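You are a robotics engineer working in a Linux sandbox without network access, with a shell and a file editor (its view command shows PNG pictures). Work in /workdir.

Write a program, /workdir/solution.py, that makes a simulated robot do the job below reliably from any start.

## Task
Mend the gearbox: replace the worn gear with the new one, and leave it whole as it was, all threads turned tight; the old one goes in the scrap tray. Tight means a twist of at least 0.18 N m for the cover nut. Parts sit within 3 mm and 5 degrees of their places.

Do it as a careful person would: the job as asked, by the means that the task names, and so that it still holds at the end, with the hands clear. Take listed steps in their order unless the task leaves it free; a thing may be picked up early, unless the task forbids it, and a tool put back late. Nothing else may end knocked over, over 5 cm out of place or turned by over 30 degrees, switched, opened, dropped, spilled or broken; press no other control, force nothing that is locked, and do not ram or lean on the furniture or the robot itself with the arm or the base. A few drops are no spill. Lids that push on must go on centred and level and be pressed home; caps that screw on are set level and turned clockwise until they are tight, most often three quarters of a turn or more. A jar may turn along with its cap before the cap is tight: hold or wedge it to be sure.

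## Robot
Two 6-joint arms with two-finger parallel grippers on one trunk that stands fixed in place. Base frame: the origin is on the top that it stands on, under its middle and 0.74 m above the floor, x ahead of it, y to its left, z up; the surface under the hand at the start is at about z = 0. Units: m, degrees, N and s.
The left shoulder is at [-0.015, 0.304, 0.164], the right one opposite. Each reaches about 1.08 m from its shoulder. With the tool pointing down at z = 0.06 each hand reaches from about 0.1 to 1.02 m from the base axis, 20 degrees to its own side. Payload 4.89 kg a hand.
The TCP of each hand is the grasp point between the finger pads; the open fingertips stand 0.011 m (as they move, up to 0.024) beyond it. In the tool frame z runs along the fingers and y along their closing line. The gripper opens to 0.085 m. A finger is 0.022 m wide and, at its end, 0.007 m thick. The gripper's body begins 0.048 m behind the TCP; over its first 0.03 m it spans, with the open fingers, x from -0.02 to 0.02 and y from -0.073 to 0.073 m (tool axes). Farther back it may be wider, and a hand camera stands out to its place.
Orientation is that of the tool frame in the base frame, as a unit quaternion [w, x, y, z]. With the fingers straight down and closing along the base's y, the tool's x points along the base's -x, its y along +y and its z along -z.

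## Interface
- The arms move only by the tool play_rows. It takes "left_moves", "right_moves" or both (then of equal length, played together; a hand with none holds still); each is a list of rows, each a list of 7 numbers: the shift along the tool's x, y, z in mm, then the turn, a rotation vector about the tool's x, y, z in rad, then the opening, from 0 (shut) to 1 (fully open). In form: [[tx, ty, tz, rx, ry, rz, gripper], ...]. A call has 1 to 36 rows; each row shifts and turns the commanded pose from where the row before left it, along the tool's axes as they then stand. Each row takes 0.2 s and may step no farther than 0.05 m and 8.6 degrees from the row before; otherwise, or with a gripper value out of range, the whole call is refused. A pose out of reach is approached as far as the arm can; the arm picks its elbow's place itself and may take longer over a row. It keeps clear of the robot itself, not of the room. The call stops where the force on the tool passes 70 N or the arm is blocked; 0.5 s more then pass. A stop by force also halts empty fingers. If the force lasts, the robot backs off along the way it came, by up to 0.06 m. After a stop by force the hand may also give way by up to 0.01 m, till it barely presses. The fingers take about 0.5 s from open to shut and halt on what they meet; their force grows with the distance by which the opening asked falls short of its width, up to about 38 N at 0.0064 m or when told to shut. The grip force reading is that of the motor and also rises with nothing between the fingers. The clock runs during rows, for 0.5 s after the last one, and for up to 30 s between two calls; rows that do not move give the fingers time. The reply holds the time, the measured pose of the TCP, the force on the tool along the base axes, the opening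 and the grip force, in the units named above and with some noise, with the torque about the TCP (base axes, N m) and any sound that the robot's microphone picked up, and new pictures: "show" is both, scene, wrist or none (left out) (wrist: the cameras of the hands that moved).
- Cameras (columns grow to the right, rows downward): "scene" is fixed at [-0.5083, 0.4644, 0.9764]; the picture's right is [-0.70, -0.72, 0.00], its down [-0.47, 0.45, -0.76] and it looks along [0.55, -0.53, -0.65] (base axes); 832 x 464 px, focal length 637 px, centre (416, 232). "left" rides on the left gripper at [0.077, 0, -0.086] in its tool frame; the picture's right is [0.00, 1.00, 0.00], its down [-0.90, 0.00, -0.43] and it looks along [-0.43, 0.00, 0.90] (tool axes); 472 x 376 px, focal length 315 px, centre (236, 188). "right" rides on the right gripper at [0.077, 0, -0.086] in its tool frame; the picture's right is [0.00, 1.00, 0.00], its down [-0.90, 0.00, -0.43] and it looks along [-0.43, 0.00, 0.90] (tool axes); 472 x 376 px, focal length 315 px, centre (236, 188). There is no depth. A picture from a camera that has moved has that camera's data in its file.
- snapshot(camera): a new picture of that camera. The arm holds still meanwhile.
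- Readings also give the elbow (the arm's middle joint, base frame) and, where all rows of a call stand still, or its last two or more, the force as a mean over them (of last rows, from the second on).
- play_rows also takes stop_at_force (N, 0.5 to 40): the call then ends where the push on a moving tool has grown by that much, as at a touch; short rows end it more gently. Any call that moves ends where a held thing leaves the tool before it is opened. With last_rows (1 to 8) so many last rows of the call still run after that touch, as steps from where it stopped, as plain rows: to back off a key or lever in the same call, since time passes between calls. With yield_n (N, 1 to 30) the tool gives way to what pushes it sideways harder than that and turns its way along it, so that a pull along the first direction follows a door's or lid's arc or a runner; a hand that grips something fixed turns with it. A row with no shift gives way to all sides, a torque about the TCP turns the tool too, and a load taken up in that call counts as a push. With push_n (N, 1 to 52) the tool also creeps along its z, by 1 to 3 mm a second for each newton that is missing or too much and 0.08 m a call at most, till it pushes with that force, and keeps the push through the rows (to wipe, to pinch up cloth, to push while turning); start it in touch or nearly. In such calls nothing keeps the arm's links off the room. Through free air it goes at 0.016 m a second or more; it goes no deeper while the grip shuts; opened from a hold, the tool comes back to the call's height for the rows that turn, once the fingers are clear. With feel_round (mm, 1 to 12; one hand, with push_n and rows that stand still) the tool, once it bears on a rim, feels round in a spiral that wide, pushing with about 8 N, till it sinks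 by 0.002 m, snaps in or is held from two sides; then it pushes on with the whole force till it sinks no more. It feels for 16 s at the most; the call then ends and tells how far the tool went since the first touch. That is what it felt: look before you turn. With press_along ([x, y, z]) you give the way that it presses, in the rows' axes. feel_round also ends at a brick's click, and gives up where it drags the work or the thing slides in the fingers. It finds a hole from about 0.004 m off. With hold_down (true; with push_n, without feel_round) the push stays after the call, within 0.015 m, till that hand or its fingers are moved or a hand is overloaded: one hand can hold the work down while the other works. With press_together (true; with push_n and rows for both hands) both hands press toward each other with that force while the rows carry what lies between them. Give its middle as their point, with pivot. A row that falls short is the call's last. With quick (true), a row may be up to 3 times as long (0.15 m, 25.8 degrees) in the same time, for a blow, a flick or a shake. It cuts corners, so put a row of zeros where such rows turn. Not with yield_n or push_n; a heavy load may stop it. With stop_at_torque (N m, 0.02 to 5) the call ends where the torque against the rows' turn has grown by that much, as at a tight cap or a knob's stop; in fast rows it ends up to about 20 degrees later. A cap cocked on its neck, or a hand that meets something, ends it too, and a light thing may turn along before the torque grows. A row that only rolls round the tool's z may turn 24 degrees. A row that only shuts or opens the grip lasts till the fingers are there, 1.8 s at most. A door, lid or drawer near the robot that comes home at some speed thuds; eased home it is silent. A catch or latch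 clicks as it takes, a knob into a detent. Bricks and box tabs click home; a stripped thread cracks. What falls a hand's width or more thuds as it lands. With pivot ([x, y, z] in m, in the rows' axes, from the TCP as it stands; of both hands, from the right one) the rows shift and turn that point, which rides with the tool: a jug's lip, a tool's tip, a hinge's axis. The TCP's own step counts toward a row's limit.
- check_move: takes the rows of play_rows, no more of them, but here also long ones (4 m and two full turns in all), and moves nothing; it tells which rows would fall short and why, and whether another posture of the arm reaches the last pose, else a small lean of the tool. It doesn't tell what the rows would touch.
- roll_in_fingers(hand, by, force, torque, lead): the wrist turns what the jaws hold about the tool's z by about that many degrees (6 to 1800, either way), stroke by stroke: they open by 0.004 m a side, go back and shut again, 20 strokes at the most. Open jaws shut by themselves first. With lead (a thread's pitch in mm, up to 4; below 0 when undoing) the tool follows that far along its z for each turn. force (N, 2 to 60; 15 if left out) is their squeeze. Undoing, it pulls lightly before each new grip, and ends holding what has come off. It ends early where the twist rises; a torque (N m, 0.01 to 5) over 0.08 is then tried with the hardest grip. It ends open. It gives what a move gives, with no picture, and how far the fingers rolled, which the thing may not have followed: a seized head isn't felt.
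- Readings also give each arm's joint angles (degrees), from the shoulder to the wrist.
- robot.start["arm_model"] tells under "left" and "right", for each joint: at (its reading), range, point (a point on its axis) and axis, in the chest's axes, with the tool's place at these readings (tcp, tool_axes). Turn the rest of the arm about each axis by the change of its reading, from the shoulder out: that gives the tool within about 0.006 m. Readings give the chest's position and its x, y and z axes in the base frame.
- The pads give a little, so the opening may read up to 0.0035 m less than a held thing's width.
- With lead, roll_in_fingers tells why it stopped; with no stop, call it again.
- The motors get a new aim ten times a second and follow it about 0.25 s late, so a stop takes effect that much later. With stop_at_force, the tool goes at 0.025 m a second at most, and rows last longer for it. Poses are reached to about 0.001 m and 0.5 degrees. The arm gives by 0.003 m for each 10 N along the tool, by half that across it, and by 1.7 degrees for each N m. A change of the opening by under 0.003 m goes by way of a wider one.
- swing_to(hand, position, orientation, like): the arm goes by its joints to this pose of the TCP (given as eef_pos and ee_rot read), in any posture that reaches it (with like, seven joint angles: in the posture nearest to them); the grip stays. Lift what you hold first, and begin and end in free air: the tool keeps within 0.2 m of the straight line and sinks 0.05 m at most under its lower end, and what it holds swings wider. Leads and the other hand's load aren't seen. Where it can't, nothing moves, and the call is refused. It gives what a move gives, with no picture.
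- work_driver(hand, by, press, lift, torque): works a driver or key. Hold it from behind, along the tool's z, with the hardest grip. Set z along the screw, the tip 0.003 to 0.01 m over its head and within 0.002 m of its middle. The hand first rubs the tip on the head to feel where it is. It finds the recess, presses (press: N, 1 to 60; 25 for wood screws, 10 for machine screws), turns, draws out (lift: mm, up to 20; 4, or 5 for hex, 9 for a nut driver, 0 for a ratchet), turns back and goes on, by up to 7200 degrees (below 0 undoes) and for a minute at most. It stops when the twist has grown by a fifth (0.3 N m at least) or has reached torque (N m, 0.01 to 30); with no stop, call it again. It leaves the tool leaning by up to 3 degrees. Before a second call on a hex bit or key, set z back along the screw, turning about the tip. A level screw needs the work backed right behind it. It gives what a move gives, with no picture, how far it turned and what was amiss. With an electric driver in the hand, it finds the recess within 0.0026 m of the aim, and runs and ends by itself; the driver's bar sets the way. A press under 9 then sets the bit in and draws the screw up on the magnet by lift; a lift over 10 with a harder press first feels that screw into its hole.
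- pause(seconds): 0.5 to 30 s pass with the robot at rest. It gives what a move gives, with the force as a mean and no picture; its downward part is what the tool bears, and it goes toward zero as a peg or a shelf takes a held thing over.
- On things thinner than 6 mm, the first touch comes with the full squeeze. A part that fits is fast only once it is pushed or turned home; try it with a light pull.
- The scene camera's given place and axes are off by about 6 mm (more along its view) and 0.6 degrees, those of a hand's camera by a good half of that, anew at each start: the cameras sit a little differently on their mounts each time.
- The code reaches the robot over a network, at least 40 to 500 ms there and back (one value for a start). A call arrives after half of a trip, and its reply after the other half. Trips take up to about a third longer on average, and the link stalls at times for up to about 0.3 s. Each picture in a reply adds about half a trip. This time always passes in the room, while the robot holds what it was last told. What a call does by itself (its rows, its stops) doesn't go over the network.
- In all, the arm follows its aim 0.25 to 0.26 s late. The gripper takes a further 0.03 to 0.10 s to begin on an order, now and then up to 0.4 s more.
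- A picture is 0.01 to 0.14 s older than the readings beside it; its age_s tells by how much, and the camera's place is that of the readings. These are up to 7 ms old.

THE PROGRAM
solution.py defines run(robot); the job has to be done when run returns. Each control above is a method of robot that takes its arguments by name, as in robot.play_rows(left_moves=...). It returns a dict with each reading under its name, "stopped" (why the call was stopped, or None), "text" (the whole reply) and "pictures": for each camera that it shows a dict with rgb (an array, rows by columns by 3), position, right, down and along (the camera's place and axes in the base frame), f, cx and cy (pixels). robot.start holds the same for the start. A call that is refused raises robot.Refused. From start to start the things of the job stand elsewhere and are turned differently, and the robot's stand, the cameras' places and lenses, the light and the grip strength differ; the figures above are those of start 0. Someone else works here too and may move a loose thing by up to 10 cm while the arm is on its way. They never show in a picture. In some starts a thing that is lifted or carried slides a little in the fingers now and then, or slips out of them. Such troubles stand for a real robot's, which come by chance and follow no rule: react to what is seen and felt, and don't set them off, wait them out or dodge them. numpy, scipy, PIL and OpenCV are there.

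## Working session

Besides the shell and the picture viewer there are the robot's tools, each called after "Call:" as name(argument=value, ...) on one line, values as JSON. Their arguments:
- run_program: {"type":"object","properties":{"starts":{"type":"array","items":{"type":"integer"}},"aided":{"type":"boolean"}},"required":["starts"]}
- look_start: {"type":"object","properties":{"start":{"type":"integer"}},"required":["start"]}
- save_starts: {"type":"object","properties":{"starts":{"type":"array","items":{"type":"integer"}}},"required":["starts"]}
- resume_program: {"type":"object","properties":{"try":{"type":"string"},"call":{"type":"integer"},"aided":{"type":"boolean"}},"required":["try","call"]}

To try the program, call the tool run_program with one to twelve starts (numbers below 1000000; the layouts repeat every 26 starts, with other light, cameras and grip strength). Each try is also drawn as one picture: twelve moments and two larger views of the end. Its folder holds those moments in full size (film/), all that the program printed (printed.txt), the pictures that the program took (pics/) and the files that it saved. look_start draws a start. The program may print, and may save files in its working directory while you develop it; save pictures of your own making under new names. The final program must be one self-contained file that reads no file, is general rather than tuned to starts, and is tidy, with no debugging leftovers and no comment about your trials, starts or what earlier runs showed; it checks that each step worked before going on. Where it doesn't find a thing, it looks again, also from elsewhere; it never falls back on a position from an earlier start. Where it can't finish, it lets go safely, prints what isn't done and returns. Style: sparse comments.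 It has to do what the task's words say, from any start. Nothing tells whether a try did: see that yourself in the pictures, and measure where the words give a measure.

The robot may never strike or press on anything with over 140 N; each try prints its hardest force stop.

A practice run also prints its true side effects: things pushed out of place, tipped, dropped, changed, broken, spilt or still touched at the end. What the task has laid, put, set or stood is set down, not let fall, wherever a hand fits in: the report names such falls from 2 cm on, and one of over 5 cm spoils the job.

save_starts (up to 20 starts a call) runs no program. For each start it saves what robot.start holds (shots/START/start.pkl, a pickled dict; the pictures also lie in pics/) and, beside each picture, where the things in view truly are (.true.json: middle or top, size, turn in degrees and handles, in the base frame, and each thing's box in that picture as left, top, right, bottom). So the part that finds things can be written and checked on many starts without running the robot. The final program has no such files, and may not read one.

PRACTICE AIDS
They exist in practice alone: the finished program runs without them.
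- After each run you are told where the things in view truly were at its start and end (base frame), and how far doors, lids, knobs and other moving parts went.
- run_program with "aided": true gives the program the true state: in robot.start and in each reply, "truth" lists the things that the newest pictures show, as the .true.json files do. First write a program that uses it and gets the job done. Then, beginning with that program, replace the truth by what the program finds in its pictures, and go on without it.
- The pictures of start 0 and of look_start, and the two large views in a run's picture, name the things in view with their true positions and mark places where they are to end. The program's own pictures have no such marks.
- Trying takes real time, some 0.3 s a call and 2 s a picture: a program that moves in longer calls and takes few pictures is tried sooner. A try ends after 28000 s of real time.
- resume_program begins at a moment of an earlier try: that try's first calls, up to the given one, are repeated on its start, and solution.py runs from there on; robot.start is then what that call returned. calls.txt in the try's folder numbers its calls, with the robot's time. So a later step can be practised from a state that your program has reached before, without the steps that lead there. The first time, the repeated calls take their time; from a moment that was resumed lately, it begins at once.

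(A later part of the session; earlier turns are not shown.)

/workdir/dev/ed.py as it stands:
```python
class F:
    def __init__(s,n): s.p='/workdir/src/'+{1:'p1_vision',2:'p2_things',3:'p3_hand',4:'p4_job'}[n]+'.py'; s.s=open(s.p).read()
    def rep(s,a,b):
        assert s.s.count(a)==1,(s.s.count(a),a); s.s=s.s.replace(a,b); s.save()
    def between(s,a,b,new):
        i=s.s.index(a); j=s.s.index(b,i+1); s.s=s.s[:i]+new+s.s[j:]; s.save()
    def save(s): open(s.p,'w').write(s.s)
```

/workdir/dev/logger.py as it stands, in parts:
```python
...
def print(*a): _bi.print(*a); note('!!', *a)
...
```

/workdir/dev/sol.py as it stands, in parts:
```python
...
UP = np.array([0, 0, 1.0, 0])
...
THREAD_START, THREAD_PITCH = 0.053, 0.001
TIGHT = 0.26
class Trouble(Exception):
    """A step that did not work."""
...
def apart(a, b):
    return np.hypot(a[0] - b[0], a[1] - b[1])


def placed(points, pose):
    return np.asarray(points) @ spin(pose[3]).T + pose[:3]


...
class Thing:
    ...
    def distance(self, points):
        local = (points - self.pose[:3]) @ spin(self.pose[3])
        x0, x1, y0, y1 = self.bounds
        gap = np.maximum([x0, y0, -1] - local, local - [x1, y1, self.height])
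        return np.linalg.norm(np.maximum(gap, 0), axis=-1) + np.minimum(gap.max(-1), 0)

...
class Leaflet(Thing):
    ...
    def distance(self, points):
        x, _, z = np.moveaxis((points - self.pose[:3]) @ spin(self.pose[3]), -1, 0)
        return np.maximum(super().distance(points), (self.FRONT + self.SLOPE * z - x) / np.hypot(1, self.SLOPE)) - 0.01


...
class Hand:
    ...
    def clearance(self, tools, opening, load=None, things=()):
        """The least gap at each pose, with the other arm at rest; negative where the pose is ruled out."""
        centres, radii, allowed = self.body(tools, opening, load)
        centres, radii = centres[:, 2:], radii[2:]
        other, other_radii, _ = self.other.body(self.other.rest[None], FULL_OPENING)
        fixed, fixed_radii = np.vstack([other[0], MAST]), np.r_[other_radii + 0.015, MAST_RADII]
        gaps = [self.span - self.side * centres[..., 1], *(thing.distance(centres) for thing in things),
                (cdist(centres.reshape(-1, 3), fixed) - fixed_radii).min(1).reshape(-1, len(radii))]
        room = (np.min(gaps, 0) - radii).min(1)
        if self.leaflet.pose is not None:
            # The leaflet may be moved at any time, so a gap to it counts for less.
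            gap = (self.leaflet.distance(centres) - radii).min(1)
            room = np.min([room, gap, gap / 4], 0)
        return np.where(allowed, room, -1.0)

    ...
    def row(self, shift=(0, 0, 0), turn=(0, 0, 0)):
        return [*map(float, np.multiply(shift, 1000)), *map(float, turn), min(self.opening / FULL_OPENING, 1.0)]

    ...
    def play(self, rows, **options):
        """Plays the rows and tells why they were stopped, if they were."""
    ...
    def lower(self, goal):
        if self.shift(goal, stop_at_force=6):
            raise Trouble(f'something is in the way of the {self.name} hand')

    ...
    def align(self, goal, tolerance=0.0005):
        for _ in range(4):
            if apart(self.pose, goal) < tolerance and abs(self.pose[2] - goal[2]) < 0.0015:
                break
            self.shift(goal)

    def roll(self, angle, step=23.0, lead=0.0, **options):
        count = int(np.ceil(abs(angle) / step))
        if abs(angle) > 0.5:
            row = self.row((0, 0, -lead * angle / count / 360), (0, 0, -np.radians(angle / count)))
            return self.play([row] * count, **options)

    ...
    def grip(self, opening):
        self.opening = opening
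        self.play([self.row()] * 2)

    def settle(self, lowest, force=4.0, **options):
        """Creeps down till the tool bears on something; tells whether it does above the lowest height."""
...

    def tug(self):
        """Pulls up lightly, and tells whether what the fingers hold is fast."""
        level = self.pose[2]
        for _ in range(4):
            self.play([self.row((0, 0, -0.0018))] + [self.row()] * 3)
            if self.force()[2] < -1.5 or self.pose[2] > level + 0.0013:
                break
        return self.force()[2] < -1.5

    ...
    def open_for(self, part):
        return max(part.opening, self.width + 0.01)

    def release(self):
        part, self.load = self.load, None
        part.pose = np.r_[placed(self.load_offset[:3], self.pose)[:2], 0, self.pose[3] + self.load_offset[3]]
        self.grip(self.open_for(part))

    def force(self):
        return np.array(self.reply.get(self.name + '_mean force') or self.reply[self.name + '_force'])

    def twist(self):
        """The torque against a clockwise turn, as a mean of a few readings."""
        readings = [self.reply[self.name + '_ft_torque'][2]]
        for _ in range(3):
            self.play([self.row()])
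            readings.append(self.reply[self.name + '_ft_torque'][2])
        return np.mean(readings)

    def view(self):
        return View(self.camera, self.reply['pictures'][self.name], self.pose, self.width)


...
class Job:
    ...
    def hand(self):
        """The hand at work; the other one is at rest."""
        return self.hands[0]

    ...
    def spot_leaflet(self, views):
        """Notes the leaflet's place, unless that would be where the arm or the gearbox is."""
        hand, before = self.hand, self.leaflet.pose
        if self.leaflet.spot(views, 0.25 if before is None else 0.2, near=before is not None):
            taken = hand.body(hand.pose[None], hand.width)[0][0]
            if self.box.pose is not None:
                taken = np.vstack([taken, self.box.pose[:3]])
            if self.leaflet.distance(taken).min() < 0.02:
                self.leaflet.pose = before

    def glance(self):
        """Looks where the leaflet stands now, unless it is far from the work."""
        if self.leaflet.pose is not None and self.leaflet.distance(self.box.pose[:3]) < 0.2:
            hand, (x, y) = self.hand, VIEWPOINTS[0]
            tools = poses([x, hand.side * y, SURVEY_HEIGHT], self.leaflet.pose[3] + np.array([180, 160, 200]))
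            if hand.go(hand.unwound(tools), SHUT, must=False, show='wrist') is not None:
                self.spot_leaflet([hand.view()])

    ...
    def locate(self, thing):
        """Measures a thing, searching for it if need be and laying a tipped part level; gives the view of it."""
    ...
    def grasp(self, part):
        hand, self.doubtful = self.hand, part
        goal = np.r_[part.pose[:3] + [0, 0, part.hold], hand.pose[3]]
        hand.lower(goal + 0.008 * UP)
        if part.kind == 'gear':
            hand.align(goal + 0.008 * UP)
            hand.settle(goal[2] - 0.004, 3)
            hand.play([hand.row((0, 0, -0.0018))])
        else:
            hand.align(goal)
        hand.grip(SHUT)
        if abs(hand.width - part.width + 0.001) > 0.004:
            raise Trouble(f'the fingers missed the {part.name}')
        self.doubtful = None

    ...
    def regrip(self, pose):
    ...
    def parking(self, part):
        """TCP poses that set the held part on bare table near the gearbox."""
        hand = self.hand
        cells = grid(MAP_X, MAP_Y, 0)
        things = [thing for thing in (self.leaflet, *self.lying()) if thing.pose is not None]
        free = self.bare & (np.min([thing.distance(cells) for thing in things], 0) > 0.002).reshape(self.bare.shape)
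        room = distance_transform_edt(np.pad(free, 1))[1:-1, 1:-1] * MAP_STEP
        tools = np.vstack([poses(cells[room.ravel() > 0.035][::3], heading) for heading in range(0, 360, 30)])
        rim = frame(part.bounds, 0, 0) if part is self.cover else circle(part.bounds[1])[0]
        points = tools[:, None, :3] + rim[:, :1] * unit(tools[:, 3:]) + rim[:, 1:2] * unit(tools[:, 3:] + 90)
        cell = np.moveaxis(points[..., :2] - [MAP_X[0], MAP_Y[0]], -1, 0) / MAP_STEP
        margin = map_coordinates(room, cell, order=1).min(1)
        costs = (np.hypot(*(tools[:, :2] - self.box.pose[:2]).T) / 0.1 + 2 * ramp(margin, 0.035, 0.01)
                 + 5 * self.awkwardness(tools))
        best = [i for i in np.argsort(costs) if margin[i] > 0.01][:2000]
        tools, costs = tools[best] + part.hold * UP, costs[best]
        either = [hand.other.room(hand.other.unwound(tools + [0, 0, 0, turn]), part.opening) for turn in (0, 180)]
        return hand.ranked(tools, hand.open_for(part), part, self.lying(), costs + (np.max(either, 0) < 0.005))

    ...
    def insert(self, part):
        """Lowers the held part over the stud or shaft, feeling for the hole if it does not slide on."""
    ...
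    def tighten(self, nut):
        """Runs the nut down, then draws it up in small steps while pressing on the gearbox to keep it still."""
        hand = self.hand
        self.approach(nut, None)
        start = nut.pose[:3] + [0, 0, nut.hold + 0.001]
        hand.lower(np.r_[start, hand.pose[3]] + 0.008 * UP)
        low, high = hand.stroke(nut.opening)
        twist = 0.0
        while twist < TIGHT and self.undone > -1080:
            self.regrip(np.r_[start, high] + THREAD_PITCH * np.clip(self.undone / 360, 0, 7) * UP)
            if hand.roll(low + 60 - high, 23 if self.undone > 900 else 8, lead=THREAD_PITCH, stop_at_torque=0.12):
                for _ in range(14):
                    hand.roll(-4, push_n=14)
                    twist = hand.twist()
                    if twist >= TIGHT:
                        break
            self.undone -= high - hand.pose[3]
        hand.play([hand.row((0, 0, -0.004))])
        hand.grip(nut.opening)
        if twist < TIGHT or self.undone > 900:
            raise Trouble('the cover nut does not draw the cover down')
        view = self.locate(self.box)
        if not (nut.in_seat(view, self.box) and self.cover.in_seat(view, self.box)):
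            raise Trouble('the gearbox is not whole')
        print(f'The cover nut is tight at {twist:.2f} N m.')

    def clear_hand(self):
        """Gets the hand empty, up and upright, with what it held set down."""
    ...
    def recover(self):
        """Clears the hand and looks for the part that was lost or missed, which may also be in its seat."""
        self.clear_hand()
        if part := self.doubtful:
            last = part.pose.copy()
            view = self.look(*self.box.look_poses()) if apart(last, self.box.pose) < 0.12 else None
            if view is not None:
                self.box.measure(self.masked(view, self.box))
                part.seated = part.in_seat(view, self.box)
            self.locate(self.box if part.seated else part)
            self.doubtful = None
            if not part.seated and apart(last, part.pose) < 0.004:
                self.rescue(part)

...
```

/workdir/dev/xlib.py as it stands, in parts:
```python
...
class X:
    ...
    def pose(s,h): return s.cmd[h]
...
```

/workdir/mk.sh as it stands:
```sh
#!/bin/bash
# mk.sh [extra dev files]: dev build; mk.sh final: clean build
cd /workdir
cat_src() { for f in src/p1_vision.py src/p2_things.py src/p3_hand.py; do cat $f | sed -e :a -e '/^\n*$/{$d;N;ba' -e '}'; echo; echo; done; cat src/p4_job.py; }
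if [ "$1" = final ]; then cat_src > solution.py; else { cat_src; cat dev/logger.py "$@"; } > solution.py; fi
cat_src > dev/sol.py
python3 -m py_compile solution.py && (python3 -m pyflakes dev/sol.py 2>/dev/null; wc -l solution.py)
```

```bash
cd /workdir && grep -E '#(329|33[0-9]|34[0-9]|35[0-7]) ' runs/021_start78/trace.txt | cut -c1-130; for s in 80 58 93 94; do echo == $s; awk '/== STEP tighten/,0' runs/021_start$s/trace.txt | awk '/torque grew/{f=1} f' | grep '#' | cut -c1-110 | head -24; done
```

```text
   #329 555s r r33 stop_at=0.12 [140.  -82.2  74.7] az-20.9 t0.3 F [0.2, -1.2, 0.6] T -0.08 w25.0 stopped in row 8 (right hand): t
   #330 556s r r1 push_n=14 [140.  -82.2  74.7] az-23.9 t0.2 F [-1.2, -3.9, 12.1] T 0.17 w25.0 
   #331 556s r r1  [140.  -82.2  74.7] az-24.2 t0.2 F [-1.99, -3.76, 12.05] T 0.12 w25.0 
   #332 557s r r1  [140.  -82.2  74.7] az-24.2 t0.2 F [-2.1, -3.07, 12.07] T 0.08 w25.0 
   #333 558s r r1  [140.  -82.2  74.7] az-24.3 t0.2 F [-1.78, -3.09, 11.91] T 0.11 w25.0 
   #334 559s r r1 push_n=14 [140.  -82.2  74.7] az-28.0 t0.2 F [-3.1, -5.0, 15.8] T 0.24 w25.0 
   #335 560s r r1  [140.  -82.2  74.7] az-28.2 t0.2 F [-2.17, -3.91, 14.9] T 0.16 w25.0 
   #336 561s r r1  [140.  -82.2  74.7] az-28.2 t0.1 F [-2.07, -4.32, 15.19] T 0.1 w25.0 
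   #337 561s r r1  [140.  -82.2  74.6] az-28.2 t0.1 F [-2.27, -3.75, 14.5] T 0.11 w25.0 
   #338 562s r r1 push_n=14 [140.  -82.3  74.6] az-31.9 t0.1 F [-1.7, -3.5, 11.2] T 0.3 w25.0 
   #339 563s r r1  [140.  -82.3  74.6] az-32.0 t0.1 F [-1.79, -3.77, 11.79] T 0.17 w25.0 
   #340 564s r r1  [140.  -82.3  74.6] az-32.2 t0.1 F [-2.05, -3.44, 11.9] T 0.07 w25.0 
   #341 565s r r1  [140.  -82.3  74.6] az-32.2 t0.1 F [-1.56, -3.4, 11.83] T 0.05 w25.0 
   #342 566s r r1 push_n=14 [139.9 -82.4  74.5] az-35.9 t0.3 F [-2.4, -4.3, 15.8] T 0.32 w25.0 
   #343 566s r r1  [139.8 -82.4  74.5] az-36.1 t0.2 F [-1.82, -3.7, 14.75] T 0.15 w25.0 
   #344 567s r r1  [139.9 -82.3  74.5] az-36.3 t0.2 F [-2.0, -3.69, 14.45] T 0.14 w25.0 
   #345 568s r r1  [139.9 -82.3  74.5] az-36.3 t0.2 F [-1.81, -3.8, 14.7] T 0.18 w25.0 
   #346 569s r r1 push_n=14 [139.9 -82.4  74.4] az-39.7 t0.3 F [-1.8, -4.3, 11.8] T 0.38 w25.1 
   #347 569s r r1  [139.9 -82.4  74.4] az-40.0 t0.2 F [-1.91, -3.56, 11.88] T 0.24 w25.1 
   #348 570s r r1  [139.9 -82.4  74.4] az-40.1 t0.2 F [-1.73, -3.5, 11.83] T 0.14 w25.1 
   #349 571s r r1  [139.9 -82.4  74.4] az-40.2 t0.3 F [-1.75, -3.56, 11.7] T 0.15 w25.1 
   #350 572s r r1 push_n=14 [139.8 -82.4  74.2] az-43.5 t0.3 F [-1.5, -3.5, 15.9] T 0.42 w25.1 
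   #351 573s r r1  [139.9 -82.4  74.2] az-44.0 t0.2 F [-2.29, -4.3, 14.52] T 0.22 w25.1 
   #352 573s r r1  [139.9 -82.4  74.2] az-44.0 t0.2 F [-1.83, -4.18, 15.19] T 0.17 w25.1 
   #353 574s r r1  [139.8 -82.3  74. ] az-44.0 t0.2 F [-2.03, -3.94, 14.86] T 0.17 w25.1 
   #354 575s r r1 push_n=14 [139.7 -82.3  73.6] az-47.6 t0.2 F [-1.8, -4.1, 13.6] T 0.39 w25.1 
   #355 576s r r1  [139.7 -82.3  73.6] az-47.9 t0.2 F [-1.93, -3.92, 13.76] T 0.21 w25.1 
   #356 576s r r1  [139.7 -82.3  73.5] az-48.0 t0.2 F [-1.87, -3.85, 13.43] T 0.16 w25.1 
   #357 577s r r1  [139.7 -82.3  73.5] az-48.0 t0.2 F [-2.1, -3.77, 13.86] T 0.11 w25.1 
== 80
   #394 689s l r33 stop_at=0.12 [168.9 -20.6  76.4] az-171.5 t0.5 F [0.2, 0.9, 1.4] T -0.09 w23.8 stopped in r
   #395 689s l r1 push_n=14 [168.9 -20.5  76.4] az-175.0 t0.5 F [-1.9, 3.4, 13.4] T 0.09 w23.8 
   #396 690s l r1  [168.9 -20.5  76.3] az-175.1 t0.4 F [-2.21, 3.73, 13.71] T 0.1 w23.8 
   #397 691s l r1  [168.9 -20.5  76.3] az-175.1 t0.4 F [-2.13, 4.04, 13.41] T 0.02 w23.8 
   #398 692s l r1  [168.9 -20.5  76.3] az-175.1 t0.4 F [-2.0, 4.16, 13.68] T 0.01 w23.8 
   #399 693s l r1 push_n=14 [168.9 -20.5  76.3] az-178.6 t0.5 F [-1.4, 3.2, 13.1] T 0.19 w23.8 
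   #400 694s l r1  [168.9 -20.5  76.2] az-178.7 t0.4 F [-2.33, 3.96, 13.37] T 0.08 w23.8 
   #401 694s l r1  [168.9 -20.5  76.2] az-178.9 t0.5 F [-2.03, 3.74, 13.69] T 0.02 w23.8 
   #402 695s l r1  [168.9 -20.5  76.2] az-178.9 t0.4 F [-2.31, 3.9, 13.91] T 0.05 w23.8 
   #403 696s l r1 push_n=14 [168.9 -20.4  76.1] az177.3 t0.4 F [-2.4, 3.4, 14.3] T 0.24 w23.8 
   #404 697s l r1  [168.9 -20.4  76.1] az177.0 t0.4 F [-1.86, 3.88, 13.59] T 0.1 w23.8 
   #405 698s l r1  [168.9 -20.4  76.1] az176.9 t0.4 F [-2.1, 4.03, 13.69] T 0.12 w23.8 
   #406 699s l r1  [168.9 -20.4  76.1] az176.9 t0.4 F [-2.18, 4.14, 13.61] T 0.1 w23.8 
   #407 699s l r1 push_n=14 [169.  -20.3  76. ] az173.3 t0.6 F [-3.0, 4.2, 14.3] T 0.27 w23.8 
   #408 700s l r1  [169.  -20.3  76. ] az173.1 t0.5 F [-2.4, 3.9, 13.64] T 0.1 w23.8 
   #409 701s l r1  [169.  -20.3  76. ] az173.0 t0.5 F [-2.0, 3.97, 13.44] T 0.08 w23.8 
   #410 702s l r1  [169.  -20.3  76. ] az173.0 t0.5 F [-1.93, 3.65, 13.21] T 0.15 w23.8 
   #411 703s l r1 push_n=14 [169.  -20.3  75.9] az169.6 t0.4 F [-2.3, 3.8, 13.2] T 0.22 w23.8 
   #412 704s l r1  [169.  -20.3  75.9] az169.2 t0.5 F [-2.17, 3.61, 13.24] T 0.14 w23.8 
   #413 704s l r1  [169.  -20.3  75.9] az169.1 t0.4 F [-2.21, 4.05, 13.75] T 0.13 w23.8 
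   #414 705s l r1  [168.8 -20.4  75.9] az169.1 t0.4 F [-1.9, 4.13, 13.45] T 0.12 w23.8 
   #415 706s l r1 push_n=14 [168.9 -20.3  75.9] az165.5 t0.4 F [-2.8, 3.5, 12.2] T 0.3 w23.8 
   #416 707s l r1  [168.8 -20.3  75.9] az165.3 t0.3 F [-2.18, 4.08, 13.62] T 0.14 w23.8 
   #417 708s l r1  [168.9 -20.3  75.8] az165.2 t0.4 F [-2.14, 4.0, 13.46] T 0.08 w23.8 
== 58
   #349 651s r r33 stop_at=0.12 [163.5  13.1  76.3] az-45.5 t0.2 F [-0.4, -1.6, 1.0] T -0.08 w24.9 stops so fa
   #350 652s r r1 push_n=14 [163.5  13.1  76.3] az-48.9 t0.2 F [-1.8, -2.6, 14.5] T 0.16 w24.9 stops so far: 1
   #351 653s r r1  [163.5  13.1  76.3] az-49.2 t0.2 F [-1.31, -4.18, 14.11] T 0.14 w24.9 stops so far: 1, the 
   #352 654s r r1  [163.5  13.1  76.3] az-49.3 t0.2 F [-2.11, -4.41, 14.09] T 0.07 w24.9 stops so far: 1, the 
   #353 654s r r1  [163.5  13.1  76.3] az-49.3 t0.3 F [-2.04, -3.98, 13.62] T 0.09 w24.9 stops so far: 1, the 
   #354 656s r r1 push_n=14 [163.4  13.1  76.2] az-53.1 t0.2 F [-1.8, -4.9, 13.2] T 0.23 w24.9 stops so far: 1
   #355 656s r r1  [163.4  13.1  76.2] az-53.2 t0.2 F [-1.93, -4.14, 13.66] T 0.07 w24.9 stops so far: 1, the 
   #356 658s r r1  [163.4  13.1  76.2] az-53.2 t0.2 F [-1.84, -4.19, 14.07] T 0.05 w24.9 stops so far: 1, the 
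   #357 658s r r1  [163.4  13.1  76.2] az-53.2 t0.2 F [-2.2, -4.13, 13.63] T 0.07 w24.9 stops so far: 1, the h
   #358 659s r r1 push_n=14 [163.4  13.1  76.2] az-57.0 t0.2 F [-2.6, -4.6, 13.0] T 0.22 w24.9 stops so far: 1
   #359 660s r r1  [163.4  13.1  76.2] az-57.2 t0.2 F [-1.93, -4.14, 13.85] T 0.11 w24.9 stops so far: 1, the 
   #360 661s r r1  [163.4  13.1  76.2] az-57.2 t0.3 F [-1.96, -4.06, 13.96] T 0.14 w24.9 stops so far: 1, the 
   #361 662s r r1  [163.4  13.1  76.2] az-57.2 t0.2 F [-1.97, -3.91, 13.74] T 0.09 w24.9 stops so far: 1, the 
   #362 663s r r1 push_n=14 [163.4  13.1  76.2] az-60.7 t0.3 F [-2.0, -3.9, 12.7] T 0.26 w24.9 stops so far: 1
   #363 664s r r1  [163.3  13.1  76.2] az-60.9 t0.2 F [-1.86, -4.38, 13.69] T 0.08 w24.9 stops so far: 1, the 
   #364 665s r r1  [163.3  13.1  76.2] az-61.1 t0.3 F [-1.28, -3.66, 10.87] T 0.19 w24.9 stops so far: 1, the 
   #365 666s r r1  [163.3  13.   76.2] az-61.1 t0.2 F [-1.96, -3.2, 10.91] T 0.11 w24.9 stops so far: 1, the h
   #366 667s r r1 push_n=14 [163.3  13.   76.1] az-64.7 t0.4 F [-3.4, -5.1, 15.9] T 0.39 w24.9 stops so far: 1
   #367 668s r r1  [163.2  13.   76.1] az-65.0 t0.4 F [-2.13, -3.46, 13.85] T 0.15 w24.9 stops so far: 1, the 
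   #368 669s r r1  [163.3  13.   76.1] az-65.1 t0.4 F [-1.79, -3.72, 13.83] T 0.12 w24.9 stops so far: 1, the 
   #369 670s r r1  [163.2  13.   76.1] az-65.1 t0.4 F [-1.96, -3.81, 13.26] T 0.16 w24.9 stops so far: 1, the 
   #370 671s r r1 push_n=14 [163.2  13.   76. ] az-68.7 t0.4 F [-1.8, -3.4, 13.4] T 0.45 w24.9 stops so far: 1
   #371 672s r r1  [163.2  13.   76. ] az-69.0 t0.4 F [-2.07, -4.09, 13.54] T 0.23 w24.9 stops so far: 1, the 
   #372 673s r r1  [163.2  13.1  76. ] az-69.1 t0.4 F [-1.82, -4.18, 13.77] T 0.13 w24.9 stops so far: 1, the 
== 93
   #330 694s l r33 stop_at=0.12 [107.6  20.4  75.9] az176.3 t0.1 F [-0.1, 0.1, -1.5] T -0.02 w24.4 stopped in 
   #331 695s l r1 push_n=14 [107.6  20.4  75.9] az172.8 t0.2 F [-1.1, 4.1, 12.4] T 0.24 w24.4 
   #332 696s l r1  [107.6  20.4  75.9] az172.7 t0.2 F [-1.06, 3.24, 11.72] T 0.09 w24.4 
   #333 697s l r1  [107.6  20.4  75.8] az172.7 t0.3 F [-1.36, 3.01, 11.17] T 0.11 w24.4 
   #334 698s l r1  [107.6  20.4  75.8] az172.7 t0.2 F [-1.79, 3.16, 11.26] T 0.17 w24.4 
   #335 699s l r1 push_n=14 [107.7  20.4  75.8] az168.9 t0.3 F [-2.1, 4.4, 15.4] T 0.27 w24.4 
   #336 700s l r1  [107.7  20.4  75.7] az168.7 t0.3 F [-1.76, 4.16, 14.16] T 0.19 w24.4 
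   #337 702s l r1  [107.7  20.4  75.7] az168.7 t0.3 F [-1.45, 4.03, 14.03] T 0.19 w24.4 
   #338 703s l r1  [107.7  20.4  75.6] az168.7 t0.3 F [-1.4, 3.83, 13.9] T 0.14 w23.9 
   #339 704s l r1 push_n=14 [107.7  20.5  75.6] az165.1 t0.3 F [-1.9, 4.0, 15.1] T 0.3 w23.9 
   #340 705s l r1  [107.7  20.5  75.5] az164.8 t0.3 F [-1.93, 3.96, 14.8] T 0.18 w23.9 
   #341 706s l r1  [107.7  20.4  75.5] az164.7 t0.3 F [-1.86, 3.74, 14.27] T 0.19 w23.9 
   #342 707s l r1  [107.8  20.5  75.5] az164.7 t0.3 F [-1.85, 3.73, 14.22] T 0.1 w23.9 
   #343 708s l r1 push_n=14 [107.8  20.5  75.4] az160.9 t0.3 F [-2.5, 2.7, 12.2] T 0.34 w23.9 
   #344 710s l r1  [107.8  20.5  75.4] az160.7 t0.3 F [-2.31, 3.75, 14.12] T 0.29 w23.9 
   #345 711s l r1  [107.7  20.3  75.5] az160.5 t0.3 F [-2.3, 3.94, 14.04] T 0.21 w23.9 
   #346 712s l r1  [107.7  20.3  75.5] az160.5 t0.3 F [-2.35, 3.69, 13.65] T 0.17 w23.9 
   #347 713s l r1 push_n=14 [107.7  20.3  75.4] az157.2 t0.3 F [-2.4, 5.9, 15.2] T 0.53 w23.9 
   #348 714s l r1  [107.7  20.3  75.4] az156.8 t0.4 F [-2.43, 3.73, 14.51] T 0.29 w23.9 
   #349 715s l r1  [107.7  20.3  75.3] az156.7 t0.3 F [-2.18, 4.16, 14.33] T 0.17 w23.9 
   #350 716s l r1  [107.7  20.3  75.3] az156.7 t0.4 F [-2.08, 4.12, 14.0] T 0.21 w23.9 
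   #351 718s l r1  [107.8  20.3  75.2] az156.6 t0.3 F [0.5, -1.5, 0.3] T 0.1 w23.9 
   #352 719s l r2  [107.9  20.4  74. ] az156.1 t0.2 F [-0.11, 0.35, 0.07] T -0.01 w39.6 
   #354 722s l r6 show=wrist [167.3  11.5 140.4] az-178.2 t0.4 F [-0.4, 0.3, -0.1] T -0.02 w85.0 
== 94
   #369 630s l r33 stop_at=0.12 [218.  -35.8  76.4] az-169.0 t0.3 F [3.4, -0.7, -0.6] T -0.09 w25.7 stopped in
   #370 631s l r1 push_n=14 [218.  -35.7  76.3] az-172.7 t0.4 F [0.3, 3.2, 12.4] T 0.08 w25.7 
   #371 632s l r1  [217.9 -35.7  76.3] az-172.7 t0.4 F [0.03, 3.77, 12.74] T 0.03 w25.7 
   #372 633s l r1  [217.9 -35.7  76.3] az-172.7 t0.3 F [0.14, 4.37, 12.88] T 0.03 w25.7 
   #373 633s l r1  [217.9 -35.7  76.3] az-172.7 t0.3 F [0.24, 4.53, 12.13] T 0.03 w25.7 
   #374 634s l r1 push_n=14 [217.9 -35.7  76.2] az-176.6 t0.3 F [-0.9, 4.1, 13.1] T 0.15 w25.7 
   #375 635s l r1  [217.8 -35.7  76.2] az-176.7 t0.3 F [0.15, 3.89, 12.37] T 0.14 w25.7 
   #376 636s l r1  [217.8 -35.7  76.2] az-176.7 t0.3 F [0.03, 4.28, 12.46] T 0.07 w25.7 
   #377 637s l r1  [217.8 -35.7  76.2] az-176.7 t0.3 F [-0.32, 4.3, 12.56] T 0.08 w25.7 
   #378 637s l r1 push_n=14 [217.7 -35.4  75.6] az179.5 t0.3 F [-0.2, 4.2, 13.2] T 0.07 w25.3 
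   #379 638s l r1  [217.7 -35.4  75.6] az179.4 t0.5 F [-0.2, 4.2, 12.16] T 0.03 w25.3 
   #380 639s l r1  [217.7 -35.4  75.6] az179.4 t0.5 F [-0.05, 3.96, 12.27] T 0.02 w25.3 
   #381 640s l r1  [217.7 -35.4  75.6] az179.3 t0.5 F [0.21, 3.53, 12.19] T 0.01 w25.3 
   #382 641s l r1 push_n=14 [217.9 -35.3  75.1] az175.3 t0.6 F [0.3, 3.7, 11.4] T 0.03 w24.8 
   #383 642s l r1  [217.9 -35.3  75.1] az175.2 t0.4 F [0.42, 3.88, 12.72] T -0.02 w24.8 
   #384 642s l r1  [217.9 -35.3  75.1] az175.1 t0.4 F [0.23, 4.11, 12.59] T -0.04 w24.8 
   #385 643s l r1  [217.9 -35.3  75.1] az175.1 t0.4 F [0.18, 3.83, 12.75] T -0.06 w24.8 
   #386 644s l r1 push_n=14 [217.7 -35.3  74.6] az171.2 t0.4 F [-0.2, 3.4, 13.4] T 0.02 w24.6 
   #387 645s l r1  [217.7 -35.3  74.5] az170.9 t0.4 F [0.27, 4.37, 12.66] T -0.05 w24.6 
   #388 646s l r1  [217.7 -35.3  74.5] az170.9 t0.4 F [0.43, 4.05, 12.81] T -0.02 w24.6 
   #389 646s l r1  [217.7 -35.3  74.5] az170.9 t0.5 F [0.07, 4.03, 12.23] T -0.07 w24.6 
   #390 647s l r1 push_n=14 [217.7 -35.2  74.1] az167.4 t0.3 F [-2.9, 3.2, 12.0] T 0.08 w24.0 
   #391 648s l r1  [217.7 -35.2  74.1] az167.3 t0.3 F [-2.88, 4.01, 12.43] T 0.05 w24.0 
   #392 649s l r1  [217.7 -35.2  74.1] az167.3 t0.4 F [-2.51, 4.39, 12.54] T 0.02 w24.0 
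```

```bash
cd /workdir && cp -r src dev/src_021 && python3 - <<'E'
import sys; sys.path.insert(0,'dev')
from ed import F
f=F(2)
f.rep("(self.FRONT + self.SLOPE * z - x) / np.hypot(1, self.SLOPE)) - 0.01","(self.FRONT + self.SLOPE * z - x) / np.hypot(1, self.SLOPE))")
f=F(3)
f.rep("""            # The leaflet may be moved at any time, so a gap to it counts for less.
            gap = (self.leaflet.distance(centres) - radii).min(1)
""","""            # The leaflet's place is rough: only the fingers may come close, and a gap to it counts for less.
            gap = (self.leaflet.distance(centres) - radii - 0.01 * (radii > 0.02)).min(1)
""")
f.rep("""        part.pose = np.r_[placed(self.load_offset[:3], self.pose)[:2], 0, self.pose[3] + self.load_offset[3]]
        self.grip(self.open_for(part))
""","""        part.pose = np.r_[placed(self.load_offset[:3], self.pose)[:2], 0, self.pose[3] + self.load_offset[3]]
        self.ease()
        self.grip(self.open_for(part))
""")
f.rep("""    def tug(self):""","""    def ease(self):
        \"\"\"Takes the push off what the tool bears on.\"\"\"
        if (push := self.force()[2]) > 1.5:
            self.play([self.row((0, 0, -0.0007 - 0.0003 * min(push, 15)))])

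    def tug(self):""")
f.between("    def twist(self):","    def view(self):","""    def twist(self):
        \"\"\"The torque against a clockwise turn.\"\"\"
        return self.reply[self.name + '_ft_torque'][2]

""")
f=F(4)
f.rep("if self.leaflet.distance(taken).min() < 0.02:","if self.leaflet.distance(taken).min() < 0.03:")
f.rep("self.leaflet.distance(self.box.pose[:3]) < 0.2:","self.leaflet.distance(self.box.pose[:3]) < 0.21:")
f.rep("""        hand.lower(goal + 0.008 * UP)
        if part.kind == 'gear':
            hand.align(goal + 0.008 * UP)
            hand.settle(goal[2] - 0.004, 3)
            hand.play([hand.row((0, 0, -0.0018))])
        else:
            hand.align(goal)
""","""        if part.kind == 'gear':
            hand.lower(goal + 0.008 * UP)
            hand.align(goal + 0.008 * UP)
            hand.settle(goal[2] - 0.004, 3)
            hand.play([hand.row((0, 0, -0.0018))])
        else:
            hand.lower(goal + 0.003 * UP)
            hand.align(goal)
""")
f.between("        twist = 0.0\n        while twist < TIGHT","        view = self.locate(self.box)\n        if not (nut.in_seat","""        twists = [0.0] * 3
        while twists[0] < TIGHT and self.undone > -1080:
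            self.regrip(np.r_[start, high] + THREAD_PITCH * np.clip(self.undone / 360, 0, 7) * UP)
            if hand.roll(low + 60 - high, 23 if self.undone > 900 else 8, lead=THREAD_PITCH, stop_at_torque=0.12):
                level = hand.pose[2]
                for _ in range(14):
                    hand.roll(-4, push_n=14)
                    twists = sorted(twists + [hand.twist()])[-3:]
                    if twists[0] >= TIGHT or hand.pose[2] < level - 0.003:
                        break
                hand.ease()
            self.undone -= high - hand.pose[3]
        hand.grip(nut.opening)
        if twists[0] < TIGHT or self.undone > 900:
            raise Trouble('the cover nut does not draw the cover down')
""")
f.rep("print(f'The cover nut is tight at {twist:.2f} N m.')","print(f'The cover nut is tight at {np.mean(twists):.2f} N m.')")
f.rep('''"""Runs the nut down, then draws it up in small steps while pressing on the gearbox to keep it still."""''',
'''"""Runs the nut down, then draws it up till three readings show it tight, pressing the gearbox to the table."""''')
f.rep("""        self.clear_hand()
        if part := self.doubtful:
""","""        missed = self.doubtful
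        self.clear_hand()
        if part := self.doubtful:
""")
f.rep("if not part.seated and apart(last, part.pose) < 0.004:","if part is missed and not part.seated and apart(last, part.pose) < 0.004:")
f.rep("free = self.bare & (np.min([thing.distance(cells) for thing in things], 0) > 0.002).reshape(self.bare.shape)","free = self.bare & (np.min([thing.distance(cells) for thing in things], 0) > 0.002).reshape(self.bare.shape)")
E
grep -n "TIGHT =" src/*.py; awk '/== STEP tighten/,0' runs/021_start94/trace.txt | grep 'push_n' | cut -c1-120; for r in runs/019_start{31,59,65,71,74,77}; do awk '/== STEP tighten/,0' $r/trace.txt | grep 'push_n' | sed 's/.*T \([-0-9.]*\) w.*/\1/' | tr '\n' ' '; echo; done
```

```text
src/p1_vision.py:31:TIGHT = 0.26
   #370 631s l r1 push_n=14 [218.  -35.7  76.3] az-172.7 t0.4 F [0.3, 3.2, 12.4] T 0.08 w25.7 
   #374 634s l r1 push_n=14 [217.9 -35.7  76.2] az-176.6 t0.3 F [-0.9, 4.1, 13.1] T 0.15 w25.7 
   #378 637s l r1 push_n=14 [217.7 -35.4  75.6] az179.5 t0.3 F [-0.2, 4.2, 13.2] T 0.07 w25.3 
   #382 641s l r1 push_n=14 [217.9 -35.3  75.1] az175.3 t0.6 F [0.3, 3.7, 11.4] T 0.03 w24.8 
   #386 644s l r1 push_n=14 [217.7 -35.3  74.6] az171.2 t0.4 F [-0.2, 3.4, 13.4] T 0.02 w24.6 
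   #390 647s l r1 push_n=14 [217.7 -35.2  74.1] az167.4 t0.3 F [-2.9, 3.2, 12.0] T 0.08 w24.0 
   #394 650s l r1 push_n=14 [217.6 -35.2  74.1] az163.7 t0.4 F [0.9, 3.4, 11.7] T 0.2 w23.6 
   #398 654s l r1 push_n=14 [217.7 -35.1  73.9] az159.6 t0.4 F [0.1, 3.8, 11.5] T 0.28 w23.6 
   #402 657s l r1 push_n=14 [217.8 -35.   73.8] az155.8 t0.4 F [0.3, 5.4, 16.0] T 0.3 w23.6 
   #406 660s l r1 push_n=14 [217.8 -34.9  73.7] az151.8 t0.3 F [-0.5, 5.9, 15.9] T 0.36 w23.6 
   #410 664s l r1 push_n=14 [217.9 -34.9  73.6] az148.1 t0.6 F [-0.7, 8.0, 14.7] T 0.42 w23.7 
   #414 667s l r1 push_n=14 [218.  -34.9  73.4] az144.1 t0.5 F [-0.6, 7.4, 13.1] T 0.44 w23.7 
   #418 670s l r1 push_n=14 [218.  -34.9  73.2] az140.2 t0.6 F [0.4, 8.4, 13.7] T 0.43 w23.7 
0.25 0.33 0.36 0.37 0.38 0.42 0.42 0.28 0.31 0.19 0.15 0.07 0.0 0.07 0.43 0.36 
0.15 0.19 0.25 0.26 0.22 0.25 0.12 0.07 -0.03 -0.04 0.34 0.37 0.36 0.42 0.53 
0.09 0.04 -0.12 0.09 0.16 0.19 0.2 0.26 0.31 0.31 0.46 0.51 
0.15 0.16 0.26 0.27 0.31 0.43 0.4 0.54 
0.13 0.23 0.27 0.34 0.4 0.45 0.35 0.34 0.29 0.2 0.1 0.14 0.04 0.08 0.23 0.2 0.16 0.09 -0.07 -0.04 0.39 
0.14 0.17 0.25 0.4 0.35 0.48 
```

```bash
cd /workdir && ./mk.sh
```

```text
1419 solution.py
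```

Call:
run_program(starts=[82,95,96,97,98,99,100,101], aided=true)

```text
start 82: the program ran to its end; ended at 656 s after 353 calls; force stops 0; side effects: none; picture: runs/022_start82/film.png
truly, at the start (base frame, m): gearbox housing middle [0.206, -0.021, 0.029], turned -68.0 degrees; new gear middle [0.237, 0.181, 0.009], turned 115.0 degrees; gearbox cover middle [0.212, -0.038, 0.04], turned -68.0 degrees; cover nut middle [0.212, -0.038, 0.054], turned -68.0 degrees; scrap tray top [0.165, -0.217, 0.004], turned -95.0 degrees; gearbox leaflet middle [0.462, -0.003, 0.133], turned -85.0 degrees; red jack plug middle [0.538, -0.431, 0.006], turned -90.0 degrees; green jack plug middle [0.538, -0.459, 0.006], turned -90.0 degrees; red patch lead middle [0.385, -0.43, 0.003]; green patch lead middle [0.385, -0.46, 0.003]; red jack plug middle [0.232, -0.431, 0.006], turned -90.0 degrees; green jack plug middle [0.232, -0.459, 0.006], turned -90.0 degrees; scrap tray middle [0.165, -0.217, 0.006], turned -95.0 degrees
truly, at the end (base frame, m): gearbox housing middle [0.205, -0.02, 0.029], turned -68.0 degrees; gearbox cover middle [0.212, -0.036, 0.039], turned -68.0 degrees; cover nut middle [0.212, -0.036, 0.054], turned -66.0 degrees; worn gear middle [0.165, -0.219, 0.013], turned -64.0 degrees; scrap tray top [0.165, -0.217, 0.004], turned -95.0 degrees; gearbox leaflet middle [0.462, -0.003, 0.133], turned -85.0 degrees; scrap tray middle [0.165, -0.217, 0.006], turned -95.0 degrees; spares tray middle [0.15, 0.17, 0.006], turned -95.0 degrees; red jack plug middle [0.232, -0.431, 0.006], turned -90.0 degrees; red patch lead middle [0.385, -0.43, 0.003]
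Trouble: the cover slipped out of the fingers.
The cover nut is tight at 0.31 N m.
The gearbox is mended.
clock 656.0 calls 353 cpu 37

start 95: the program ran to its end; ended at 565 s after 345 calls; force stops 0; side effects: none; picture: runs/022_start95/film.png
truly, at the start (base frame, m): gearbox housing middle [0.117, -0.124, 0.029], turned -104.0 degrees; new gear middle [0.232, -0.13, 0.009], turned 171.0 degrees; gearbox cover middle [0.113, -0.142, 0.04], turned -104.0 degrees; cover nut middle [0.113, -0.142, 0.054], turned -104.0 degrees; gearbox leaflet middle [0.417, -0.092, 0.133], turned -84.0 degrees; green patch lead middle [0.385, -0.56, 0.003]; red patch lead middle [0.385, -0.53, 0.003]; green jack plug middle [0.538, -0.559, 0.006], turned -90.0 degrees; red jack plug middle [0.538, -0.531, 0.006], turned -90.0 degrees; spares tray middle [0.188, 0.12, 0.006], turned -69.0 degrees; white jack plug middle [0.538, 0.311, 0.006], turned -90.0 degrees; white patch lead middle [0.385, 0.31, 0.003]
truly, at the end (base frame, m): gearbox housing middle [0.116, -0.123, 0.029], turned -105.0 degrees; gearbox cover middle [0.111, -0.14, 0.039], turned -105.0 degrees; cover nut middle [0.112, -0.14, 0.054], turned 144.0 degrees; worn gear middle [0.196, -0.351, 0.013], turned -122.0 degrees; scrap tray top [0.196, -0.348, 0.004], turned -90.0 degrees; scrap tray middle [0.196, -0.348, 0.006], turned -90.0 degrees; gearbox leaflet middle [0.417, -0.092, 0.133], turned -84.0 degrees; spares tray middle [0.188, 0.12, 0.006], turned -69.0 degrees; red jack plug middle [0.232, -0.531, 0.006], turned -90.0 degrees; green jack plug middle [0.232, -0.559, 0.006], turned -90.0 degrees; red patch lead middle [0.385, -0.53, 0.003]
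The cover nut is tight at 0.30 N m.
The gearbox is mended.
clock 564.5 calls 345 cpu 31

start 96: the program ran to its end; ended at 600 s after 351 calls; force stops 0; side effects: none; picture: runs/022_start96/film.png
truly, at the start (base frame, m): gearbox housing middle [0.195, -0.067, 0.029], turned -83.0 degrees; new gear middle [0.079, -0.049, 0.009], turned 76.0 degrees; gearbox cover middle [0.197, -0.085, 0.04], turned -83.0 degrees; cover nut middle [0.197, -0.085, 0.054], turned -83.0 degrees; scrap tray top [0.153, -0.259, 0.004], turned -99.0 degrees; gearbox leaflet middle [0.461, -0.086, 0.133], turned -95.0 degrees; red patch lead middle [0.385, -0.48, 0.003]; green patch lead middle [0.385, -0.51, 0.003]; red jack plug middle [0.538, -0.481, 0.006], turned -90.0 degrees; green jack plug middle [0.538, -0.509, 0.006], turned -90.0 degrees; spares tray middle [0.166, 0.15, 0.006], turned -84.0 degrees; scrap tray middle [0.153, -0.259, 0.006], turned -99.0 degrees
truly, at the end (base frame, m): gearbox housing middle [0.193, -0.065, 0.029], turned -83.0 degrees; gearbox cover middle [0.195, -0.083, 0.039], turned -83.0 degrees; cover nut middle [0.195, -0.083, 0.054], turned -68.0 degrees; worn gear middle [0.154, -0.256, 0.013], turned -90.0 degrees; scrap tray top [0.153, -0.259, 0.004], turned -99.0 degrees; gearbox leaflet middle [0.461, -0.086, 0.133], turned -95.0 degrees; scrap tray middle [0.153, -0.259, 0.006], turned -99.0 degrees; spares tray middle [0.166, 0.15, 0.006], turned -84.0 degrees; red jack plug middle [0.232, -0.481, 0.006], turned -90.0 degrees; red patch lead middle [0.385, -0.48, 0.003]; green jack plug middle [0.232, -0.509, 0.006], turned -90.0 degrees
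The cover nut is tight at 0.33 N m.
The gearbox is mended.
clock 599.7 calls 351 cpu 37

start 97: the program ran to its end; ended at 598 s after 338 calls; force stops 0; side effects: none; picture: runs/022_start97/film.png
truly, at the start (base frame, m): gearbox housing middle [0.189, -0.007, 0.029], turned -99.0 degrees; new gear middle [0.246, 0.149, 0.009], turned -54.0 degrees; gearbox cover middle [0.186, -0.024, 0.04], turned -99.0 degrees; cover nut middle [0.186, -0.024, 0.054], turned -99.0 degrees; scrap tray top [0.172, -0.226, 0.004], turned -60.0 degrees; red jack plug middle [0.538, -0.431, 0.006], turned -90.0 degrees; green jack plug middle [0.538, -0.459, 0.006], turned -90.0 degrees; gearbox leaflet middle [0.409, -0.034, 0.133], turned -84.0 degrees; red patch lead middle [0.385, -0.43, 0.003]; green patch lead middle [0.385, -0.46, 0.003]; white jack plug middle [0.538, 0.411, 0.006], turned -90.0 degrees; yellow jack plug middle [0.538, 0.441, 0.006], turned -90.0 degrees; white patch lead middle [0.385, 0.41, 0.003]; blue jack plug middle [0.538, 0.471, 0.006], turned -90.0 degrees; yellow patch lead middle [0.385, 0.44, 0.003]
truly, at the end (base frame, m): gearbox housing middle [0.187, -0.005, 0.029], turned -99.0 degrees; gearbox cover middle [0.184, -0.023, 0.039], turned -99.0 degrees; cover nut middle [0.184, -0.023, 0.054], turned -99.0 degrees; worn gear middle [0.173, -0.228, 0.013], turned -106.0 degrees; scrap tray top [0.172, -0.227, 0.004], turned -60.0 degrees; gearbox leaflet middle [0.409, -0.034, 0.133], turned -84.0 degrees; scrap tray middle [0.172, -0.227, 0.006], turned -60.0 degrees; spares tray middle [0.131, 0.198, 0.006], turned -97.0 degrees; red jack plug middle [0.232, -0.431, 0.006], turned -90.0 degrees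; red patch lead middle [0.385, -0.43, 0.003]; green jack plug middle [0.232, -0.459, 0.006], turned -90.0 degrees
The cover nut is tight at 0.30 N m.
The gearbox is mended.
clock 597.5 calls 338 cpu 37

start 98: the program ran to its end; ended at 606 s after 352 calls; force stops 0; side effects: none; picture: runs/022_start98/film.png
truly, at the start (base frame, m): gearbox housing middle [0.224, -0.017, 0.029], turned -89.0 degrees; new gear middle [0.09, 0.208, 0.009], turned 118.0 degrees; gearbox cover middle [0.224, -0.035, 0.04], turned -89.0 degrees; cover nut middle [0.224, -0.035, 0.054], turned -89.0 degrees; scrap tray top [0.187, -0.21, 0.004], turned -92.0 degrees; gearbox leaflet middle [0.444, -0.025, 0.133], turned -99.0 degrees; red jack plug middle [0.538, -0.431, 0.006], turned -90.0 degrees; green jack plug middle [0.538, -0.459, 0.006], turned -90.0 degrees; red patch lead middle [0.385, -0.43, 0.003]; green patch lead middle [0.385, -0.46, 0.003]; white jack plug middle [0.538, 0.411, 0.006], turned -90.0 degrees; yellow jack plug middle [0.538, 0.441, 0.006], turned -90.0 degrees; white patch lead middle [0.385, 0.41, 0.003]
truly, at the end (base frame, m): gearbox housing middle [0.223, -0.018, 0.029], turned -90.0 degrees; new gear middle [0.223, -0.01, 0.028], turned 28.0 degrees; idler gear middle [0.223, -0.036, 0.035], turned 166.0 degrees; gearbox cover middle [0.224, -0.036, 0.039], turned -90.0 degrees; cover nut middle [0.223, -0.036, 0.054], turned 54.0 degrees; worn gear middle [0.185, -0.209, 0.013], turned -92.0 degrees; scrap tray top [0.187, -0.21, 0.004], turned -92.0 degrees; gearbox leaflet middle [0.444, -0.025, 0.133], turned -99.0 degrees; scrap tray middle [0.187, -0.21, 0.006], turned -92.0 degrees; spares tray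 middle [0.184, 0.183, 0.006], turned -77.0 degrees; red jack plug middle [0.232, -0.431, 0.006], turned -90.0 degrees; red patch lead middle [0.385, -0.43, 0.003]; green jack plug middle [0.232, -0.459, 0.006], turned -90.0 degrees; green patch lead middle [0.385, -0.46, 0.003]
The cover nut is tight at 0.30 N m.
The gearbox is mended.
clock 606.1 calls 352 cpu 36

start 99: the program ran to its end; ended at 623 s after 352 calls; force stops 0; side effects: none; picture: runs/022_start99/film.png
truly, at the start (base frame, m): gearbox housing middle [0.177, -0.013, 0.029], turned -67.0 degrees; new gear middle [0.143, 0.221, 0.013], turned -84.0 degrees; gearbox cover middle [0.184, -0.03, 0.04], turned -67.0 degrees; cover nut middle [0.184, -0.03, 0.054], turned -67.0 degrees; scrap tray top [0.073, -0.214, 0.004], turned -78.0 degrees; gearbox leaflet middle [0.379, -0.037, 0.133], turned -87.0 degrees; red jack plug middle [0.488, -0.431, 0.006], turned -90.0 degrees; green jack plug middle [0.488, -0.459, 0.006], turned -90.0 degrees; red patch lead middle [0.335, -0.43, 0.003]; green patch lead middle [0.335, -0.46, 0.003]; white jack plug middle [0.488, 0.411, 0.006], turned -90.0 degrees; red jack plug middle [0.182, -0.431, 0.006], turned -90.0 degrees
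truly, at the end (base frame, m): gearbox housing middle [0.176, -0.011, 0.029], turned -67.0 degrees; gearbox cover middle [0.182, -0.028, 0.039], turned -67.0 degrees; cover nut middle [0.183, -0.028, 0.054], turned 84.0 degrees; worn gear middle [0.073, -0.213, 0.013], turned -60.0 degrees; scrap tray top [0.073, -0.214, 0.004], turned -78.0 degrees; gearbox leaflet middle [0.379, -0.037, 0.133], turned -87.0 degrees; spares tray middle [0.143, 0.221, 0.006], turned -84.0 degrees; scrap tray middle [0.073, -0.214, 0.006], turned -78.0 degrees; red jack plug middle [0.182, -0.431, 0.006], turned -90.0 degrees; red patch lead middle [0.335, -0.43, 0.003]; white jack plug middle [0.182, 0.411, 0.006], turned -90.0 degrees
Trouble: something is in the way of the left hand.
The cover nut is tight at 0.30 N m.
The gearbox is mended.
clock 623.1 calls 352 cpu 38

start 100: the program ran to its end; ended at 619 s after 364 calls; force stops 0; side effects: none; picture: runs/022_start100/film.png
truly, at the start (base frame, m): gearbox housing middle [0.131, 0.09, 0.029], turned -68.0 degrees; new gear middle [0.259, 0.223, 0.009], turned 68.0 degrees; gearbox cover middle [0.138, 0.073, 0.04], turned -68.0 degrees; cover nut middle [0.138, 0.073, 0.054], turned -68.0 degrees; scrap tray top [0.17, -0.123, 0.004], turned -65.0 degrees; white patch lead middle [0.385, 0.51, 0.003]; white jack plug middle [0.538, 0.511, 0.006], turned -90.0 degrees; gearbox leaflet middle [0.417, 0.088, 0.133], turned -92.0 degrees; yellow patch lead middle [0.385, 0.54, 0.003]; yellow jack plug middle [0.538, 0.541, 0.006], turned -90.0 degrees; blue patch lead middle [0.385, 0.57, 0.003]; blue jack plug middle [0.538, 0.571, 0.006], turned -90.0 degrees; yellow jack plug middle [0.232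, 0.541, 0.006], turned -90.0 degrees; blue jack plug middle [0.232, 0.571, 0.006], turned -90.0 degrees; spares tray middle [0.197, 0.328, 0.006], turned -93.0 degrees
truly, at the end (base frame, m): gearbox housing middle [0.131, 0.088, 0.029], turned -69.0 degrees; new gear middle [0.128, 0.096, 0.028], turned -1.0 degrees; idler gear middle [0.137, 0.071, 0.035], turned -131.0 degrees; gearbox cover middle [0.137, 0.071, 0.039], turned -69.0 degrees; cover nut middle [0.137, 0.071, 0.054], turned 95.0 degrees; worn gear middle [0.169, -0.119, 0.013], turned -74.0 degrees; scrap tray top [0.17, -0.124, 0.004], turned -65.0 degrees; gearbox leaflet middle [0.417, 0.088, 0.133], turned -92.0 degrees; scrap tray middle [0.17, -0.124, 0.006], turned -65.0 degrees; spares tray middle [0.197, 0.328, 0.006], turned -93.0 degrees; red jack plug middle [0.232, -0.331, 0.006], turned -90.0 degrees
The cover nut is tight at 0.38 N m.
The gearbox is mended.
clock 619.4 calls 364 cpu 50

start 101: the program ran to its end; ended at 682 s after 405 calls; force stops 0; side effects: none; picture: runs/022_start101/film.png
truly, at the start (base frame, m): gearbox housing middle [0.23, -0.019, 0.029], turned -115.0 degrees; new gear middle [0.183, 0.171, 0.013], turned 18.0 degrees; gearbox cover middle [0.222, -0.035, 0.04], turned -115.0 degrees; cover nut middle [0.222, -0.035, 0.054], turned -115.0 degrees; scrap tray top [0.137, -0.229, 0.004], turned -104.0 degrees; gearbox leaflet middle [0.448, -0.029, 0.133], turned -91.0 degrees; red jack plug middle [0.538, -0.431, 0.006], turned -90.0 degrees; green jack plug middle [0.538, -0.459, 0.006], turned -90.0 degrees; red patch lead middle [0.385, -0.43, 0.003]; green patch lead middle [0.385, -0.46, 0.003]; red jack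 plug middle [0.232, -0.431, 0.006], turned -90.0 degrees
truly, at the end (base frame, m): gearbox housing middle [0.229, -0.02, 0.029], turned -116.0 degrees; new gear middle [0.232, -0.013, 0.028], turned 162.0 degrees; idler gear middle [0.221, -0.035, 0.035], turned -54.0 degrees; gearbox cover middle [0.221, -0.036, 0.039], turned -115.0 degrees; cover nut middle [0.221, -0.036, 0.054], turned 52.0 degrees; worn gear middle [0.138, -0.234, 0.013], turned -120.0 degrees; scrap tray top [0.137, -0.23, 0.004], turned -104.0 degrees; gearbox leaflet middle [0.448, -0.029, 0.133], turned -91.0 degrees; scrap tray middle [0.137, -0.23, 0.006], turned -104.0 degrees; spares tray middle [0.149, 0.195, 0.006], turned -88.0 degrees; red jack plug middle [0.232, -0.431, 0.006], turned -90.0 degrees; red patch lead middle [0.385, -0.43, 0.003]; green jack plug middle [0.232, -0.459, 0.006], turned -90.0 degrees; green patch lead middle [0.385, -0.46, 0.003]
Trouble: the new gear slipped out of the fingers.
The cover nut is tight at 0.33 N m.
The gearbox is mended.
clock 681.6 calls 405 cpu 53
```

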